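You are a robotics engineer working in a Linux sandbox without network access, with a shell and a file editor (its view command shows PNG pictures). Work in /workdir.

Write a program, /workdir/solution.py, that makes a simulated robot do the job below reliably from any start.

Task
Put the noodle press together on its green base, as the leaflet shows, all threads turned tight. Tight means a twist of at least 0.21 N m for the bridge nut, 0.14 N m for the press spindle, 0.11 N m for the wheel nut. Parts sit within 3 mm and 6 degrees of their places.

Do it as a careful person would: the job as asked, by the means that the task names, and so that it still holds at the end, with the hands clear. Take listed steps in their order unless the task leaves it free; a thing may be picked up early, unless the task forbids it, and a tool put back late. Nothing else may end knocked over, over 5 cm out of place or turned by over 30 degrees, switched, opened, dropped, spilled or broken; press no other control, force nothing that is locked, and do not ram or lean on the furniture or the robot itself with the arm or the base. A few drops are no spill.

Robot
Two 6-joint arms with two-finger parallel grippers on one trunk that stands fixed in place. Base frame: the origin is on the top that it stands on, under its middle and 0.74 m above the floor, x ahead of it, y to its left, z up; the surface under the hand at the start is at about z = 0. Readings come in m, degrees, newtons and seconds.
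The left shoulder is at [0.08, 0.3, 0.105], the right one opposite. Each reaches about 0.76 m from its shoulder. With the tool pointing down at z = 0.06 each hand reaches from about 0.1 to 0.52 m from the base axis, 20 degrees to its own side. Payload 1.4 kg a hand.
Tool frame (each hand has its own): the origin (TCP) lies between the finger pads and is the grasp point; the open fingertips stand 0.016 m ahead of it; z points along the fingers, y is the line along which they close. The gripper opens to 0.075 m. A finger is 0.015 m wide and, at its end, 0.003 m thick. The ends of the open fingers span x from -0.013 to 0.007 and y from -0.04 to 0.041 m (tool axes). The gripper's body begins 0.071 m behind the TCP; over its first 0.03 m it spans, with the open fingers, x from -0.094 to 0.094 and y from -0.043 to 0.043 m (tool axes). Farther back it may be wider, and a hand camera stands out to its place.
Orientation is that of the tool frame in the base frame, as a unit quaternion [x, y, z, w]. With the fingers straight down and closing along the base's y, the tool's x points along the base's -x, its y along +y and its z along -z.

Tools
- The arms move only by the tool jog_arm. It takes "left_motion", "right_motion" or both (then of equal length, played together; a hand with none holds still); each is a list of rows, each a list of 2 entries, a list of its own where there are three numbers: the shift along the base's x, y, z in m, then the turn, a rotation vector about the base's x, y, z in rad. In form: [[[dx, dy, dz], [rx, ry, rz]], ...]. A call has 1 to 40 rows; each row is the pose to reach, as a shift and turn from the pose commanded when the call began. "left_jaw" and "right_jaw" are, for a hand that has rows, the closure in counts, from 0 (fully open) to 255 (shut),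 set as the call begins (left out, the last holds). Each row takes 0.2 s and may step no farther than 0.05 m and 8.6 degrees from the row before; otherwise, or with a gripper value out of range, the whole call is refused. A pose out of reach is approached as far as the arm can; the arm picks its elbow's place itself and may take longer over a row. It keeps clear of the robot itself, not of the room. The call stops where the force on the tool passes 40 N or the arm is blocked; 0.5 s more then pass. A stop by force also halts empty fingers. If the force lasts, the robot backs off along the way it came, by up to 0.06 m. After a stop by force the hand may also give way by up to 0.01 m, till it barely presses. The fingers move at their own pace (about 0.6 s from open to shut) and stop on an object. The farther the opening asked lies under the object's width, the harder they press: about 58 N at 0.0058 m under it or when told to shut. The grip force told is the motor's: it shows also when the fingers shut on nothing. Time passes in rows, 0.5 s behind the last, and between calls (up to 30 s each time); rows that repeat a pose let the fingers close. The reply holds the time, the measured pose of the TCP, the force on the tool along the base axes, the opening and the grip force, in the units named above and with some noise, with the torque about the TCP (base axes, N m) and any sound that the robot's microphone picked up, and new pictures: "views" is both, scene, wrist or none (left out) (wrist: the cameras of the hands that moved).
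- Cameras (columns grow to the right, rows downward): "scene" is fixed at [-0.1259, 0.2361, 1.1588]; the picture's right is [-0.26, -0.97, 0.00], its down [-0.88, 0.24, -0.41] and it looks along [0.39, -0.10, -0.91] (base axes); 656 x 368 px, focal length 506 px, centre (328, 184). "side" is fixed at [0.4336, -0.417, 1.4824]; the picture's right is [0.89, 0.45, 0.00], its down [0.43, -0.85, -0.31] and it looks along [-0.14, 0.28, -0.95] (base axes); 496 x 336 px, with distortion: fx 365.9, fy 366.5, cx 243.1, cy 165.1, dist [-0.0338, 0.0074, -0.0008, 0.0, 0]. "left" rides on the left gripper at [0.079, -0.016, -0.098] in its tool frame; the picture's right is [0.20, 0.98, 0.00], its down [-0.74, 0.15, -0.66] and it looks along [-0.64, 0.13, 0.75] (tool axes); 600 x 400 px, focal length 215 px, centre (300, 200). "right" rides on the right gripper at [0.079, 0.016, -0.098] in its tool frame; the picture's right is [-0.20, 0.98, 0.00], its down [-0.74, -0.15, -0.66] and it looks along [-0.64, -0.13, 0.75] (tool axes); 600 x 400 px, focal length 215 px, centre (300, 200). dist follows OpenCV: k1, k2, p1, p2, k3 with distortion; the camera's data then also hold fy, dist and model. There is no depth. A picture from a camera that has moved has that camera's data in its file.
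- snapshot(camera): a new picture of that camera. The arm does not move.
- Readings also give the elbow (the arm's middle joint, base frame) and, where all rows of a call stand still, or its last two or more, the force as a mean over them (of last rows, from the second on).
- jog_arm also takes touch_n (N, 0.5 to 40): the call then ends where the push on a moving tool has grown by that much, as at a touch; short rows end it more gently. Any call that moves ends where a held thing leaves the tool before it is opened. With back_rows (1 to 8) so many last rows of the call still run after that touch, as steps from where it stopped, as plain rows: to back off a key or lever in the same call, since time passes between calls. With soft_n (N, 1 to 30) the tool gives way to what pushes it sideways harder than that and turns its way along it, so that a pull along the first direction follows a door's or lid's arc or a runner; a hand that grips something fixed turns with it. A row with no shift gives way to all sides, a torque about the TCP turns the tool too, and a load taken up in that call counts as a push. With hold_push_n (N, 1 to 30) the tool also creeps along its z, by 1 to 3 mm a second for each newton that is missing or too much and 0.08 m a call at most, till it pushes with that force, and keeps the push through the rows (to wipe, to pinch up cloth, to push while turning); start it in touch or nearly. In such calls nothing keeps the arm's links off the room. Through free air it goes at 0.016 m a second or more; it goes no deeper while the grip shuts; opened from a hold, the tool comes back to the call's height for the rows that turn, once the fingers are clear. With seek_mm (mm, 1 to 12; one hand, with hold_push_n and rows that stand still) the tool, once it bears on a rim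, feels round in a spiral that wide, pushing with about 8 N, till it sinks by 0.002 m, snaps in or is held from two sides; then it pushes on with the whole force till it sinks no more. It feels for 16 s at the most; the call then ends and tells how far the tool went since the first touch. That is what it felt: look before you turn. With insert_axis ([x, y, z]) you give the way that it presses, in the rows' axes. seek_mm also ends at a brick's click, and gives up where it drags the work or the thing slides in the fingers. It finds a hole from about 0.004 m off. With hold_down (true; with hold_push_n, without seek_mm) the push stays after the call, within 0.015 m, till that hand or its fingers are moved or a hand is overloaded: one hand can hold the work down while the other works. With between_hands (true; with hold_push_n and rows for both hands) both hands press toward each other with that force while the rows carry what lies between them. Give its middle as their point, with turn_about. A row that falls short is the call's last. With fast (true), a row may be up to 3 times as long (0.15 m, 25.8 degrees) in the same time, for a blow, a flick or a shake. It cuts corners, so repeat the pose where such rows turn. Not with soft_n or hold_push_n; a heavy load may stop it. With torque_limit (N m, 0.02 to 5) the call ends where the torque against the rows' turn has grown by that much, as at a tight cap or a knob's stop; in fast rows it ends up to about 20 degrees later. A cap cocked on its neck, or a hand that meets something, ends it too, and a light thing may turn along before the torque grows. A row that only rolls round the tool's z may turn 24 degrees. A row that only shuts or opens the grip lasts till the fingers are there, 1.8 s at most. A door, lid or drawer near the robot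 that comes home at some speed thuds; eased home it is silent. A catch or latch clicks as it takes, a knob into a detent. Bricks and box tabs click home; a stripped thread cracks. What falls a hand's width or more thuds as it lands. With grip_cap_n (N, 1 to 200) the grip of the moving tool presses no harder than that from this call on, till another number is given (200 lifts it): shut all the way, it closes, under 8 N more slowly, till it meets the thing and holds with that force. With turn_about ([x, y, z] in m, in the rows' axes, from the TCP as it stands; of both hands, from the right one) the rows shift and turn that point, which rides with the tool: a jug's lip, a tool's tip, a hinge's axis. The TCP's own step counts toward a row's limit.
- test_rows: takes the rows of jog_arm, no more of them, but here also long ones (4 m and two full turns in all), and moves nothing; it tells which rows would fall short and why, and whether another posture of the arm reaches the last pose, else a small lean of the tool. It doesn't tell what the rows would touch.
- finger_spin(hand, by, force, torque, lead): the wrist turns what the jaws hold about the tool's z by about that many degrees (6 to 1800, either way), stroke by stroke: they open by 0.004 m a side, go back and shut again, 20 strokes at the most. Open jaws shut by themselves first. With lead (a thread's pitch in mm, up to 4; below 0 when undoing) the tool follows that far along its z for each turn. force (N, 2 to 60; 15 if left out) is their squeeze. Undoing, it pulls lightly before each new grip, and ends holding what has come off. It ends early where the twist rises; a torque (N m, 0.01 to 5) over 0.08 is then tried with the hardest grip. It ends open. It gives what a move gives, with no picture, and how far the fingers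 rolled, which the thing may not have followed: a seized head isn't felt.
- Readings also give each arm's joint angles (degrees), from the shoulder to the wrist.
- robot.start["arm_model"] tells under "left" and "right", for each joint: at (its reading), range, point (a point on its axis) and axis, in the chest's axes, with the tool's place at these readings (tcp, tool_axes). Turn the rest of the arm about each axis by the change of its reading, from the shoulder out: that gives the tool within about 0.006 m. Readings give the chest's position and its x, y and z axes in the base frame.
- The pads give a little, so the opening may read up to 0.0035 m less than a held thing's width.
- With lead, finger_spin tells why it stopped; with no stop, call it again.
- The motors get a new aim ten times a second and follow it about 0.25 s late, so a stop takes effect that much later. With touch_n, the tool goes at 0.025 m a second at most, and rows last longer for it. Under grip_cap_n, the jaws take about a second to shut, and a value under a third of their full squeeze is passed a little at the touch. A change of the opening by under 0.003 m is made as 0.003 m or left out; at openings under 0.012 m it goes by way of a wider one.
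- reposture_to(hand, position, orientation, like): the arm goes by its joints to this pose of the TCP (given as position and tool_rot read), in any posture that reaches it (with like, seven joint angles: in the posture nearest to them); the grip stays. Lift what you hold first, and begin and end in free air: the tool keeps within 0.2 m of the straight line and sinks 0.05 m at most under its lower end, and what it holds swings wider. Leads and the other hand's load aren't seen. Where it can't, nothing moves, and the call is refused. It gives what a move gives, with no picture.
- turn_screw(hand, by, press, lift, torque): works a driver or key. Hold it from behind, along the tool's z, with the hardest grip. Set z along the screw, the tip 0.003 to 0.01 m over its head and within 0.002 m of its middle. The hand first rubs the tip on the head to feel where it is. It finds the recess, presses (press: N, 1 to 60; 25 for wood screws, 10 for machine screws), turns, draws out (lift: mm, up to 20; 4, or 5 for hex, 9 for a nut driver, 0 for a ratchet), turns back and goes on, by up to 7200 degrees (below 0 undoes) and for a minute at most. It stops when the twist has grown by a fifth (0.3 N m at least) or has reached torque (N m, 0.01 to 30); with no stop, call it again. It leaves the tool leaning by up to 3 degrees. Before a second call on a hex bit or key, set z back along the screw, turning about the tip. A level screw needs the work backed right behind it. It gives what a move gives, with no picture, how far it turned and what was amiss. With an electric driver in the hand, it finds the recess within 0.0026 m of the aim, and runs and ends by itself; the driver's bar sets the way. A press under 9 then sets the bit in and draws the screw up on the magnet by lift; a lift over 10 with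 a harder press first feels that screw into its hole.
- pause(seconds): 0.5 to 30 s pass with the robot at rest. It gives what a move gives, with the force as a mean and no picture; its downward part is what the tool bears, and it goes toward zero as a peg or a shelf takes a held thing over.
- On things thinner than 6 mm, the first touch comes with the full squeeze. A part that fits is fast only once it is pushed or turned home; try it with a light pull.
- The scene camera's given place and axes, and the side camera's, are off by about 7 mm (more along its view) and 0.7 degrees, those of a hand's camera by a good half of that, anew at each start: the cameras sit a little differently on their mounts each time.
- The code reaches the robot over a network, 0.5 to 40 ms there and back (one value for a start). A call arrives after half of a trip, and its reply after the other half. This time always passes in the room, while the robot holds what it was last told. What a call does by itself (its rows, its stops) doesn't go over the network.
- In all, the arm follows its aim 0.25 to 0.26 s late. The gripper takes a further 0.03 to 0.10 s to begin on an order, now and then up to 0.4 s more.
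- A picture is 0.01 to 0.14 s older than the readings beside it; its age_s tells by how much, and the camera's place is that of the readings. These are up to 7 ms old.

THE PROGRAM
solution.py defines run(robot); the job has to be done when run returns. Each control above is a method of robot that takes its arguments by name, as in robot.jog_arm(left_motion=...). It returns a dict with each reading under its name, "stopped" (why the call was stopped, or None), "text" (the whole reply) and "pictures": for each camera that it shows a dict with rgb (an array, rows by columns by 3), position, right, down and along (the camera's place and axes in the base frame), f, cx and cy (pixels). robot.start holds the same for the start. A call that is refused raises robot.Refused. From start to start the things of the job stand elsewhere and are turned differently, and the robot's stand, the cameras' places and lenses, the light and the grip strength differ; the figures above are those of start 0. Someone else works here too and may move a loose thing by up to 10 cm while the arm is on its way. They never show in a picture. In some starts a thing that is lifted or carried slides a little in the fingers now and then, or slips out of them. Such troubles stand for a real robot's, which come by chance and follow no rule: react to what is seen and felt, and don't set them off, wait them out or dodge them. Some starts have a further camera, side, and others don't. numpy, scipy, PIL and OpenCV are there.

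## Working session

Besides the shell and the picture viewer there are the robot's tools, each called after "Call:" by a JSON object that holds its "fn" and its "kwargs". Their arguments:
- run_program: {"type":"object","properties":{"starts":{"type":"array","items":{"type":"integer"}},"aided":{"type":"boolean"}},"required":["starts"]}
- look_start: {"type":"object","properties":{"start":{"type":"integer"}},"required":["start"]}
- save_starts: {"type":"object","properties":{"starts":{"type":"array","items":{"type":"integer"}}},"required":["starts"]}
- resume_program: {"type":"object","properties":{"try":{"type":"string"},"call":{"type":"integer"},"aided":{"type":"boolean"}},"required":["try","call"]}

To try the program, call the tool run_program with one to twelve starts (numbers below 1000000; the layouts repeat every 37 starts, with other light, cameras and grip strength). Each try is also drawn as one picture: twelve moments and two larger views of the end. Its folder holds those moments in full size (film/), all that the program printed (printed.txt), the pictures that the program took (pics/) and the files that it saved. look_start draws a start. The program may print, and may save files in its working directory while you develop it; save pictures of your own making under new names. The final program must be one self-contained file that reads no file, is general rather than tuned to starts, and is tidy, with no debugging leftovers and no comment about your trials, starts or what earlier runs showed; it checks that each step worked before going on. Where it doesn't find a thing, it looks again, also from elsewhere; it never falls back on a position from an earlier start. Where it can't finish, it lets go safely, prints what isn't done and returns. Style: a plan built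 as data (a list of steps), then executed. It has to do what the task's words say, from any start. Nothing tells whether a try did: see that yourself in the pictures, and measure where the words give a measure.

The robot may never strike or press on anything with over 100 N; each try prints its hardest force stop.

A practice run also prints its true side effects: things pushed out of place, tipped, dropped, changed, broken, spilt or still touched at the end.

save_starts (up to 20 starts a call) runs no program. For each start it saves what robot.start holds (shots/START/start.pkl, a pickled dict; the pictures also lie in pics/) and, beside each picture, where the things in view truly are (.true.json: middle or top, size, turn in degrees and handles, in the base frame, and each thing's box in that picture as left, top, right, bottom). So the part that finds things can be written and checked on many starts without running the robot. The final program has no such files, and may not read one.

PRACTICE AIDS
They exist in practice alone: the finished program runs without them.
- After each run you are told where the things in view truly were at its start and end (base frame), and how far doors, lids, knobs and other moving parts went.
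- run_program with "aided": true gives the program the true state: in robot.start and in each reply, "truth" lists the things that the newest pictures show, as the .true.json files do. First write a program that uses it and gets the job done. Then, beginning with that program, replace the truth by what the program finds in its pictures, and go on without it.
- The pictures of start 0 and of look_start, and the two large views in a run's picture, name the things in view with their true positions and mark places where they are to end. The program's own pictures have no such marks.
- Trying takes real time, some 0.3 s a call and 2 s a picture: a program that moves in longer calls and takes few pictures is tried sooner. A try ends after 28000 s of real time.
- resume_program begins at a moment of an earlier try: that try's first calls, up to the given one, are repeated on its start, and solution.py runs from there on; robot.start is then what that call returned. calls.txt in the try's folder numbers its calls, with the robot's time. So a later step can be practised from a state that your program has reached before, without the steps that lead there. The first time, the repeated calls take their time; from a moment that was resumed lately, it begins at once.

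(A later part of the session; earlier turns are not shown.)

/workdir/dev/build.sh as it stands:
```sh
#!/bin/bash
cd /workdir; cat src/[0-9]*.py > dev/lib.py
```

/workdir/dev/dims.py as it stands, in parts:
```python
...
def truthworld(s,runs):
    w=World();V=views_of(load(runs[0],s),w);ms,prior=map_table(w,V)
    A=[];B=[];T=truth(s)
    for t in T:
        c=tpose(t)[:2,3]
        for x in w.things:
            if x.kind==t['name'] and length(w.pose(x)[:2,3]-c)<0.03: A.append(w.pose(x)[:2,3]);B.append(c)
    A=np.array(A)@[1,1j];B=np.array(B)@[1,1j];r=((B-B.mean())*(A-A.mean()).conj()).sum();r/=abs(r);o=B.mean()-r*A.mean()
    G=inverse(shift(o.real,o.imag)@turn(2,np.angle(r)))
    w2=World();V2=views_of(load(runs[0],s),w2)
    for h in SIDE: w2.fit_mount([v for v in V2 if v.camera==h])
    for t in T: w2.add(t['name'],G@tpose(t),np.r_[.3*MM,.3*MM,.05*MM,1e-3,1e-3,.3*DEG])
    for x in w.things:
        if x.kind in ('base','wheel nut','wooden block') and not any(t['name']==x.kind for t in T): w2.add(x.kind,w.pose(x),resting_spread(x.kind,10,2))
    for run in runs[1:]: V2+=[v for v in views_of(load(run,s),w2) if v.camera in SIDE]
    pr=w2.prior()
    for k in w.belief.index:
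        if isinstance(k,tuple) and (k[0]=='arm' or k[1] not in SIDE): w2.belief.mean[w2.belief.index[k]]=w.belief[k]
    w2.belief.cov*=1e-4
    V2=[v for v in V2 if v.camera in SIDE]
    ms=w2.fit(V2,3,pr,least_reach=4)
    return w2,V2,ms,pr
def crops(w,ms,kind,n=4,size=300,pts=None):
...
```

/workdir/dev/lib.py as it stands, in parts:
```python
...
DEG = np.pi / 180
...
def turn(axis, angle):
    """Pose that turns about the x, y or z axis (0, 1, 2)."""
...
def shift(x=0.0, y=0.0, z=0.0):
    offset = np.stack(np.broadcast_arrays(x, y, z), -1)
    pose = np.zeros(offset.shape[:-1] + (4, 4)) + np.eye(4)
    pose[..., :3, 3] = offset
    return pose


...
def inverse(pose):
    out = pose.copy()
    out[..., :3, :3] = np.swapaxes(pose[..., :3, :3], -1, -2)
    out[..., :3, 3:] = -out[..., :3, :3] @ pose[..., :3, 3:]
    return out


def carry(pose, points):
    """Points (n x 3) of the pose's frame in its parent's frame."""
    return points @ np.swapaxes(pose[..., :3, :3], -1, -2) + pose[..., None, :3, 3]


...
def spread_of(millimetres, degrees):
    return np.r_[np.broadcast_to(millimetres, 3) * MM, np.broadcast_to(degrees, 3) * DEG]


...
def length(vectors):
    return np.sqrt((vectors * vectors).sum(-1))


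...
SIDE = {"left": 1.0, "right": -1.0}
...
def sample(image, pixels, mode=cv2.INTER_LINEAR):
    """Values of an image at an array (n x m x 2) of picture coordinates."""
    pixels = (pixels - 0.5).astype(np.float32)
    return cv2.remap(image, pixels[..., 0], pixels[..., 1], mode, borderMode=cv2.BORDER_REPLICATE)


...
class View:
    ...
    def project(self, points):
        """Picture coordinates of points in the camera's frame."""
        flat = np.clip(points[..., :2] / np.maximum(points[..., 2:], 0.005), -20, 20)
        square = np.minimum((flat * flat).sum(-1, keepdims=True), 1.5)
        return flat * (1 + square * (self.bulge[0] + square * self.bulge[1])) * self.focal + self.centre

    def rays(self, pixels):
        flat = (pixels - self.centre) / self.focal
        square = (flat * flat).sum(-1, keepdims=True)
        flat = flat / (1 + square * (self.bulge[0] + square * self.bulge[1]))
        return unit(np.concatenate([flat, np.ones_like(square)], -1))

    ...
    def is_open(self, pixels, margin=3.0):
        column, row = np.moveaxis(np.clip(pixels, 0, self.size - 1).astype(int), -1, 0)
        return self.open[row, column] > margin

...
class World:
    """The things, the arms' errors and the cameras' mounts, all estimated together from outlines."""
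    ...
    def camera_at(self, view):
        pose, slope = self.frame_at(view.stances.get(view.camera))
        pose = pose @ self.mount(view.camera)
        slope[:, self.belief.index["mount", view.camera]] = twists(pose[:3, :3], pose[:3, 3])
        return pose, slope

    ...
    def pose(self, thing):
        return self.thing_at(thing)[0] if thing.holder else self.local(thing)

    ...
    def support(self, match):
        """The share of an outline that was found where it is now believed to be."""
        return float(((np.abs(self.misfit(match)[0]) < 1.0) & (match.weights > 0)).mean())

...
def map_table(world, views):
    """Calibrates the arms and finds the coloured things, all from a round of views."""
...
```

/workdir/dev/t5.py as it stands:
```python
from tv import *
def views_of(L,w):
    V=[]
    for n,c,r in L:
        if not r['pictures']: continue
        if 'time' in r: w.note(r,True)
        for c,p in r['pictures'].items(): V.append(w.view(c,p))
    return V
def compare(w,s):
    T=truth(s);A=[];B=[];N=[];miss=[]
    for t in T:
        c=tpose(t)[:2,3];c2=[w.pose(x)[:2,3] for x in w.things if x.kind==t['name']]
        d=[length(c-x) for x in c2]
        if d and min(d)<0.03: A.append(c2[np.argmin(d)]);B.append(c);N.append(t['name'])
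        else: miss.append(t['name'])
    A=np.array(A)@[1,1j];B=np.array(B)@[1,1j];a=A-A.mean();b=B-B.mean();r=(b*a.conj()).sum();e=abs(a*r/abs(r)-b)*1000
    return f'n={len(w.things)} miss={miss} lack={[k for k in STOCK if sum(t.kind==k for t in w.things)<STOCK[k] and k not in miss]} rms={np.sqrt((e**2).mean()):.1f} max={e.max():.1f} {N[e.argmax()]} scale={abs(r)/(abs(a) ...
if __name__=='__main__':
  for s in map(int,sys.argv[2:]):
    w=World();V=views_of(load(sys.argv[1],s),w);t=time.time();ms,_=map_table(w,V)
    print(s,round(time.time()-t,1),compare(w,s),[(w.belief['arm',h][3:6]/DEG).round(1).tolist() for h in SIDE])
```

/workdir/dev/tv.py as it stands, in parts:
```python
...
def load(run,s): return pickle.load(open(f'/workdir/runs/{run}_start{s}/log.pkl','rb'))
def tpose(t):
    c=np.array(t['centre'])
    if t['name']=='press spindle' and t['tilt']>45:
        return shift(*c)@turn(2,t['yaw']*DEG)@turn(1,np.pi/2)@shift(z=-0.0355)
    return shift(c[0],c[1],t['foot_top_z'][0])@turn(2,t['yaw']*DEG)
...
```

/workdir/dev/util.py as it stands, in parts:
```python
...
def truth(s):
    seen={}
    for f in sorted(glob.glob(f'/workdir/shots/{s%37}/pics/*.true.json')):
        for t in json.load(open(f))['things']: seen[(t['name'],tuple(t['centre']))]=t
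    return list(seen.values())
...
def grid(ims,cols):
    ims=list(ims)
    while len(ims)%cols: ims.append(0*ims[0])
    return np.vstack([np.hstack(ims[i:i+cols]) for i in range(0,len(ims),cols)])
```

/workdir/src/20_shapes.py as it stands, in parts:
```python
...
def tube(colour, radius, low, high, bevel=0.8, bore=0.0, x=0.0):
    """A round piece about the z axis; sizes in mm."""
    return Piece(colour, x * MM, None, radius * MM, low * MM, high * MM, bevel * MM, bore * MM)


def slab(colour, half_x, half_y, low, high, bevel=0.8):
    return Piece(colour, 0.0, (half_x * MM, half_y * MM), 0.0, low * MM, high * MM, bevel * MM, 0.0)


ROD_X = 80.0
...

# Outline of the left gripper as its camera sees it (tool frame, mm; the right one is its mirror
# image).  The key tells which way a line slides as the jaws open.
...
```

View /workdir/v/a.jpg

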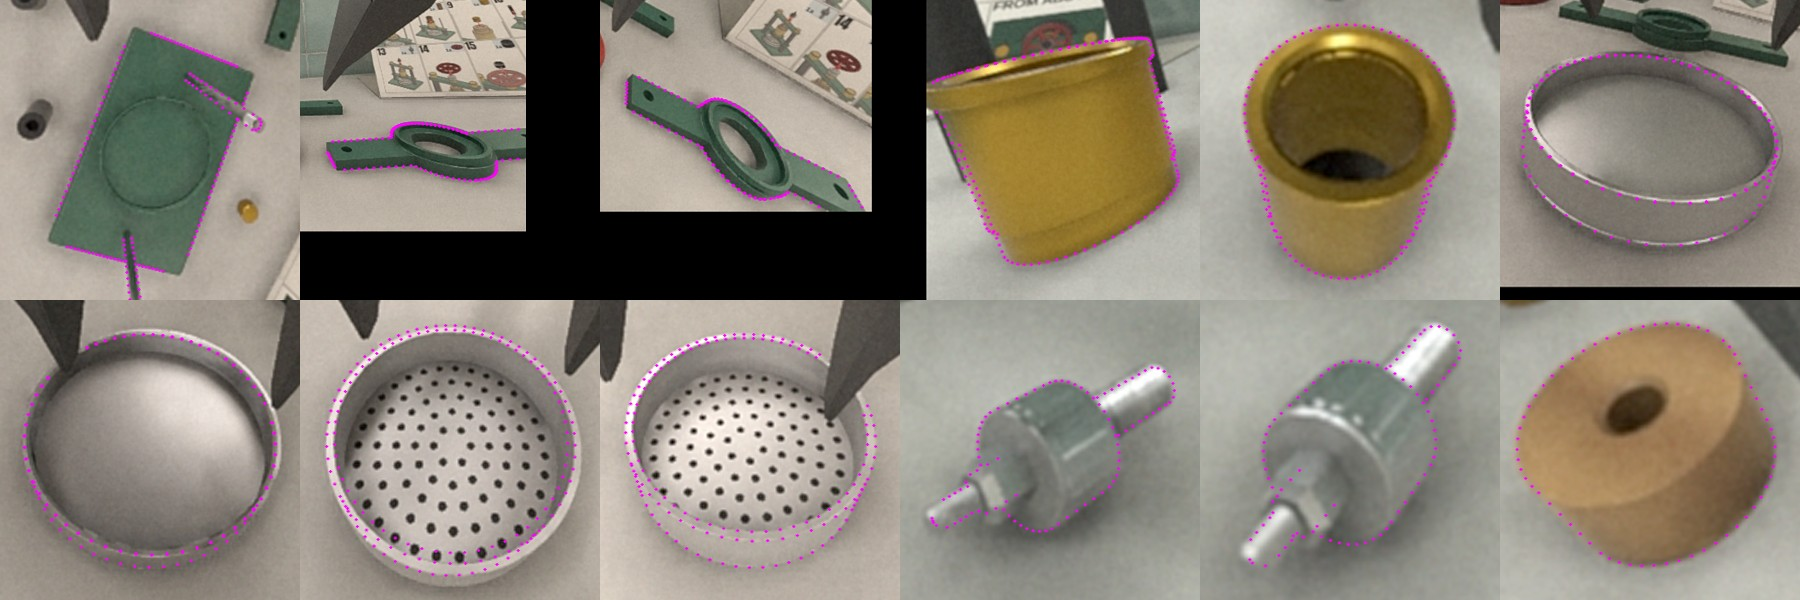

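```bash
cd /workdir; python - <<'EOF'
p='src/20_shapes.py';s=open(p).read()
a=s.index('ROD_X = ');b=s.index('# Outline of the left gripper')
s=s[:a]+'''ROD_X = 82.0
SHAPES = {
    "base": [slab("green", 110, 70, 0, 16, 1.5), tube("green", 57, 14, 20, bore=53),
             tube("steel", 4, 16, 203, 1, x=ROD_X), tube("steel", 4, 16, 203, 1, x=-ROD_X)],
    "drip pan": [tube("steel", 52, 0, 17, bore=49)],
    "noodle sieve": [tube("steel", 48, 0, 26, bore=44)],
    "short pillar": [tube("dark", 11.5, 0, 55)],
    "tall pillar": [tube("dark", 11.5, 0, 100)],
    "barrel yoke": [slab("green", 97, 15, 0, 10), tube("green", 34.5, 0, 10, bore=21), tube("green", 33, 8, 16, 1.5, bore=28)],
    "noodle die": [tube("brass", 27.3, 0, 14, 1.5)],
    "dough barrel": [tube("brass", 23.8, 0, 12), tube("brass", 25, 10, 58), tube("brass", 27, 54, 60)],
    "wooden plunger": [tube("wood", 20, 0, 79, 1.5)],
    "thrust pad": [tube("brass", 9.7, 0, 18, 1.5)],
    "press bridge": [slab("green", 97, 15, 0, 14), tube("brass", 13, 12, 24)],
    "bridge nut": [tube("brass", 14, 0, 20, 1.5)],
    "press spindle": [tube("steel", 5, 0, 32), tube("steel", 13, 30, 49, 1.2), tube("steel", 6.5, 47, 58),
                      tube("steel", 3, 56, 71)],
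    "hand wheel": [tube("red", 45.5, 0, 12, 3.5, bore=36)],
    "wheel nut": [tube("dark", 12, 0, 16, 1.5)],
    "wooden block": [tube("wood", 27.7, 0, 36)],
}

'''+s[b:]
open(p,'w').write(s)
EOF
cd dev; sed -i "s/    for t in T: w2.add(/    for t in T:\n      if colour_of(t['name'])!='steel': w2.add(/; s/    return w2,V2,ms,pr/    w2.G=G;return w2,V2,ms,pr/" dims.py
cat > t7.py <<'EOF'
from dims import *
w,V,ms,pr=truthworld(0,['006','005']);pickle.dump((w,V,ms,pr),open('/tmp/w0.pkl','wb'))
np.set_printoptions(precision=2,suppress=True,linewidth=200)
for h in SIDE: print(w.belief['arm',h]/np.r_[[DEG]*6,spread_of(1,1),spread_of(1,1),[DEG]*4])
for v in V: print(v.camera[0],(v.stances[v.camera].q/DEG).round().astype(int),w.belief[v.stances[v.camera]]/DEG,np.round([w.support(m) for m in ms if m.view is v],1))
EOF
bash build.sh; export OMP_NUM_THREADS=1; python t7.py
```

```text
[  0.03   0.92  -0.    -4.79   1.19  -7.06   0.31  -0.55   0.39  -0.21  -0.03   0.01 -20.51   1.7    8.51  -0.12  -1.4    0.1    0.02   0.01   0.19  -0.04]
[ -0.03  -0.01   0.04  -3.49   0.01   0.34   0.25   0.94   0.16   0.16  -0.09  -0.05 -13.47  -1.3    4.11  -0.01  -0.52  -0.09   0.04   0.01   0.33   0.17]
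r [ 0 26 73 83  0  0] [ 0.05  0.01 -0.02 -0.04  0.02 -0.02] [0.6 1.  1.  1.  0.8 1.  0.7 0.2 1.  1. ]
l [ 0 25 73 82  0  0] [-0.03  0.02 -0.01 -0.03 -0.02 -0.  ] [0.7 0.9 1.  0.5]
r [ 12 -15  87  80   8  72] [-0.1  -0.01  0.01 -0.01 -0.15 -0.03] [0.7 0.9 1.  1.  1.  1.  0.2 1.  1. ]
l [-12 -15  87  80  -8 -72] [ 0.03 -0.04 -0.04 -0.    0.02 -0.03] [0.6 1.  0.8 0.9 0.9 0.9]
r [  2 -22  99  78  33  99] [ 0.08 -0.03  0.03  0.03 -0.05 -0.06] [0.6 0.6 1.  1.  1.  1.  1.  1.  1.  0.9 1.  1. ]
l [ -2 -22  98  78 -32 -99] [-0.04 -0.01 -0.    0.01  0.11  0.1 ] [0.6 0.7 1.  1.  1.  1.  1.  0.9]
r [-54   5  85  73  53 106] [ 0.08  0.    0.02 -0.    0.03 -0.03] [0.9 0.8 0.8 1.  1.  1.  1.  1.  1.  1.  0.8 1.  1. ]
l [  54    6   84   73  -52 -106] [-0.11  0.02  0.05  0.04  0.02  0.1 ] [1.  0.9 1.  0.9 1.  1.  0.9 1.  1.  0.6 0.8 1.  0.9]
r [-89 -20 108  83  64 104] [0.02 0.03 0.03 0.05 0.07 0.04] [0.7 0.2 0.5 1.  0.9 0.7 1.  1.  1.  0.8 1.  0.7 1.  1. ]
l [  89  -20  108   80  -64 -105] [ 0.17  0.09  0.05  0.08 -0.13 -0.19] [1.  0.8 1.  1.  0.9 1.  0.9 1.  1.  0.7 1.  0.8 0.9 0.6]
r [-58 -18  94  83 -21 -71] [-0.06 -0.02 -0.05 -0.07 -0.06  0.04] [0.7 1.  1.  1.  1.  1. ]
l [ 58 -18  94  83  21  72] [ 0.04  0.03  0.03 -0.03  0.13  0.03] [0.9]
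r [  -1  -24  104   82  -42 -104] [-0.02 -0.02 -0.07 -0.06  0.02  0.05] [0.9 0.9 0.9 1.  1. ]
l [  1 -24 104  81  41 104] [-0.04 -0.03 -0.06 -0.07 -0.03 -0.03] [1. 1. 1.]
r [ 0 26 73 83  0  0] [ 0.05  0.01 -0.02 -0.03  0.02 -0.02] [0.6 1.  1.  1.  0.8 1.  0.7 0.2 1.  1. ]
l [ 0 25 73 82  0  0] [-0.03  0.02 -0.01 -0.04 -0.02 -0.  ] [0.8 0.9 1.  0.5]
r [ 29   1  72  60  47 -34] [-0.12  0.   -0.05 -0.01 -0.1   0.02] [0.7 0.9 0.9]
l [-38  -6  86  29  36 -11] [-0.  0. -0. -0. -0. -0.] []
r [ 29   1  72  60  47 -34] [-0.12  0.   -0.05 -0.01 -0.1   0.02] [0.7 0.9 0.8]
r [ 29   1  72  60  47 -34] [-0.12  0.   -0.05 -0.01 -0.1   0.02] [0.  0.  0.2]
r [ 29   0  74  60  47 -35] [-0.12  0.02 -0.03  0.01 -0.11  0.02] [1.  0.8 0.9 0.8]
l [-13   3 118  58   0  43] [ 0.1  -0.01  0.01  0.01 -0.06 -0.05] [1.  0.7 0.9 1.  0.9 1.  0.2 1.  1.  0.9 0.6]
l [  1   3 118  58   0 -43] [-0.01 -0.02  0.01  0.01  0.02  0.02] [0.8 1.  1.  0. ]
l [ -6 -26 146  26   0   0] [ 0.02  0.04 -0.    0.02 -0.01  0.04] [0.9 0.9 0.9 1.  0.6]
l [ 37  -6 125  61   0  42] [-0.05 -0.04 -0.03 -0.02 -0.01  0.03] [0.9 1.  1. ]
l [ 54  -6 124  61   0 -41] [ 0.   -0.   -0.   -0.    0.01  0.01] []
l [ 45 -38 141  42   0   0] [ 0.03 -0.02 -0.   -0.03  0.09  0.06] [1. 1. 1.]
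l [22 28 75 71  4 37] [ 0.01 -0.03 -0.04 -0.02 -0.04 -0.04] [0.7 0.9 1. ]
l [ 33  31  72  76 -19  27] [-0.08  0.02  0.02 -0.01  0.02  0.05] [0.7 1.  1. ]
l [ 30   7 106  46 -18  75] [ 0.07  0.   -0.   -0.02  0.08 -0.04] [0.5 1.  1.  0.9 1.  0.5 0.6 0.9]
l [15 14 95 63 -2 83] [ 0.04 -0.02 -0.02 -0.   -0.03 -0.07] [0.8 0.8 0.1 1.  1.  0.4 1.  1.  0.9]
l [ 19  28  76  74   8 -12] [-0.12 -0.04 -0.02 -0.   -0.08  0.  ] [0.9 1.  1. ]
l [ 21  -6 125  22  -9  35] [-0.05 -0.   -0.02  0.   -0.02  0.01] [0.7 1.  1. ]
l [ 32  47  42  74 -18  77] [0.02 0.03 0.09 0.1  0.01 0.02] [0.6 0.9 0.9 0. ]
l [ 21  51  18  79  37 -21] [0. 0. 0. 0. 0. 0.] []
l [31 11 92 14 -6 22] [0. 0. 0. 0. 0. 0.] []
r [ 16  11 100  68   0   0] [-0.02  0.03 -0.03 -0.01  0.03 -0.02] [0.7 1.  1.  0.9 1.  1.  1.  0.4 1.  1. ]
r [ 21  10 101  69   0 -34] [-0.11  0.01 -0.05 -0.04  0.   -0.01] [0.7 0.9 1.  1.  1.  1.  0.9 1.  0.3 1.  1. ]
r [ -9   7 117  57   0   0] [-0.01  0.01 -0.01 -0.02  0.03  0.  ] [0.8 1.  0.7 1. ]
r [ -9 -27 148  23   0   0] [ 0.02  0.01  0.   -0.02 -0.    0.03] [0.7 1.  0.8 0.8 0.7 1.  1. ]
r [ 75 -14 134  60   0   0] [ 0.04  0.02  0.06 -0.    0.07 -0.01] [0.7 1.  1.  0.9 1.  0.5]
r [ 84 -16 135  61   0 -31] [-0.02 -0.01  0.09  0.07  0.01  0.05] [0.6 0.5 0.8 0.8 1.  0.3]
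r [61 37 64 78  0 18] [ 0.15 -0.01 -0.02  0.03 -0.04 -0.04] [0.8 1.  0.8 0.9 1.  1.  0.7]
r [ 63   9 107  34   0   0] [-0.06 -0.01 -0.    0.01  0.03  0.04] [0.7 1.  0.9 0.7 1.  0.9 0.6]
r [-10  26  76  78   0   0] [ 0.06 -0.04 -0.02  0.01  0.03 -0.06] [1.  1.  0.8 1.  1.  1. ]
r [ -2  44  58  78   0 -56] [-0.03  0.01 -0.02 -0.04  0.11  0.04] [0.6 0.8 0.8 0.2 0.8 0.9 1.  0.7 1.  1. ]
r [ -6  57  37  63  20 -39] [-0.01  0.    0.07  0.09  0.01 -0.01] [0.9]
r [ -9  59  34  67  30 -55] [-0.02 -0.01  0.11  0.15 -0.03 -0.04] [0.  1.  0.2 1.  0.6 1.  0. ]
r [  0 -15  86  65   0   0] [-0.   -0.02 -0.02 -0.02 -0.   -0.  ] [1. 1.]
```

```bash
cd /workdir/dev; cat > t8.py <<'EOF'
from dims import *
w,V,ms,pr=pickle.load(open('/tmp/w0.pkl','rb'))
ims=[]
for name,h in (('drip pan',0.017),('noodle sieve',0.026)):
    P=w.G@tpose([t for t in truth(0) if t['name']==name][0])
    r,a=np.meshgrid(np.arange(58,38,-0.2)*MM,np.arange(0,360,0.5)*DEG,indexing='ij')
    pts=carry(P,np.stack([r*np.cos(a),r*np.sin(a),0*r+h],-1).reshape(-1,3))
    c=[]
    for v in V:
        cam=w.camera_at(v)[0];px=v.project(carry(inverse(cam),pts)).reshape(r.shape+(2,))
        if v.is_open(px).mean()>0.75: c.append((length(cam[:3,3]-P[:3,3]),sample(v.raw,px,cv2.INTER_CUBIC)[...,::-1].copy()))
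    c.sort(key=lambda x:x[0])
    for d,im in c[:8]:
        for rr in (44,48,52): im[int((58-rr)*5),::12]=(255,0,255)
        cv2.putText(im,'%.2f'%d,(2,12),0,0.4,(0,255,255));im[-1]=0;ims.append(im)
cv2.imwrite('../v/a.png',grid(ims,2))
EOF
python t8.py
```

```text
(no output)
```

View /workdir/v/a.png

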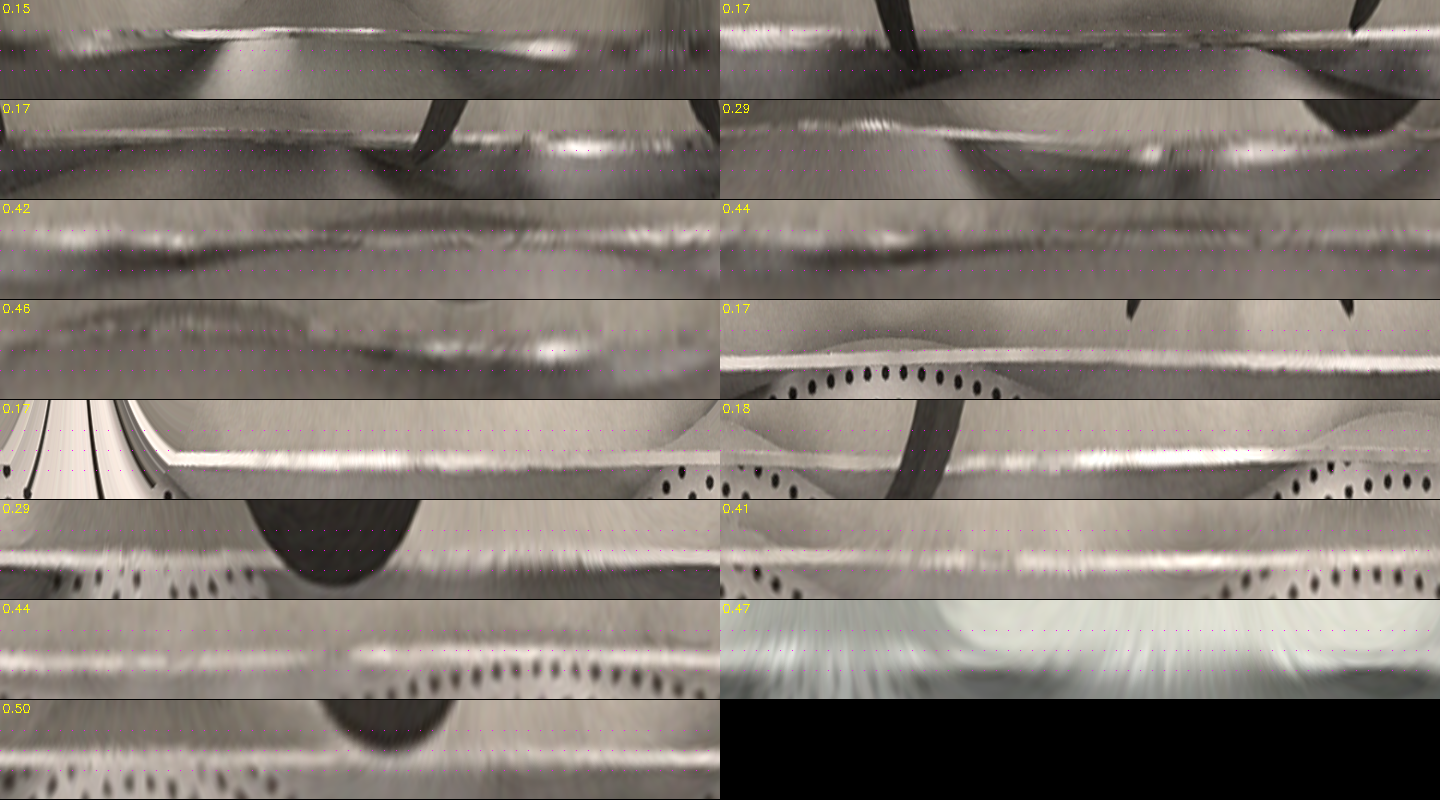

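```bash
cd /workdir/dev; cat > t9.py <<'EOF'
from t5 import *
w=World();V=views_of(load('006',5),w);ms,_=map_table(w,V);print(compare(w,5))
R=[v for v in V if v.camera=='right'];Lf=[v for v in V if v.camera=='left']
def ray(v,x,y):
    c=w.camera_at(v)[0];return c[:3,3],c[:3,:3]@v.rays(np.array([600-x/1.6,400-y/1.6]))
def tri(*rs):
    A=sum(np.eye(3)-np.outer(d,d) for o,d in rs);return np.linalg.solve(A,sum((np.eye(3)-np.outer(d,d))@o for o,d in rs))
def pl(r): return r[0]-r[1]*r[0][2]/r[1][2]
br=tri(ray(R[4],583,390),ray(Lf[4],135,315),ray(R[3],546,436));bl=tri(ray(R[4],778,355),ray(Lf[4],312,395),ray(Lf[3],348,487));tl=tri(ray(R[4],920,525),ray(Lf[4],168,585))
F=shift(*(br+bl)[:2]/2)@turn(2,np.arctan2(*(bl-br)[1::-1])-np.pi/2)
print(carry(inverse(F),np.array([br,bl,tl,pl(ray(R[3],482,541)),pl(ray(Lf[3],380,586))])).round(3))
print((inverse(w.pose(w.things[[t.kind for t in w.things].index('base')]))@F).round(3))
X,Y=np.meshgrid(np.arange(0.95,-0.15,-0.002),np.arange(0.87,-0.87,-0.002),indexing='ij');S=[]
for v in V:
    c=w.camera_at(v)[0];p=carry(inverse(c),np.stack([X,Y,0*X],-1));px=v.project(p);im=sample(v.rgb,px);im[~v.is_open(px)|(p[...,2]<0.02)]=np.nan;S.append(im)
im=np.clip(np.nan_to_num(np.nanmedian(S,0))[...,::-1]*170,0,255).astype(np.uint8).copy()
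im[25::50,35::50]=(255,0,255)
cv2.imwrite('../v/a.png',im)
EOF
export OMP_NUM_THREADS=1; python t9.py 2>&1 | grep -v Warn
```

```text
  im=np.clip(np.nan_to_num(np.nanmedian(S,0))[...,::-1]*170,0,255).astype(np.uint8).copy()
n=15 miss=['drip pan', 'noodle sieve', 'thrust pad', 'press bridge', 'press spindle'] lack=[] rms=1.1 max=2.5 hand wheel scale=0.9967
[[ 0.    -0.211  0.003]
 [ 0.     0.211  0.007]
 [ 0.151  0.206  0.264]
 [ 0.194 -0.211  0.   ]
 [ 0.193  0.202  0.   ]]
[[-0.113  0.994  0.    -0.011]
 [-0.994 -0.113  0.    -0.237]
 [ 0.    -0.     1.    -0.   ]
 [ 0.     0.     0.     1.   ]]
```

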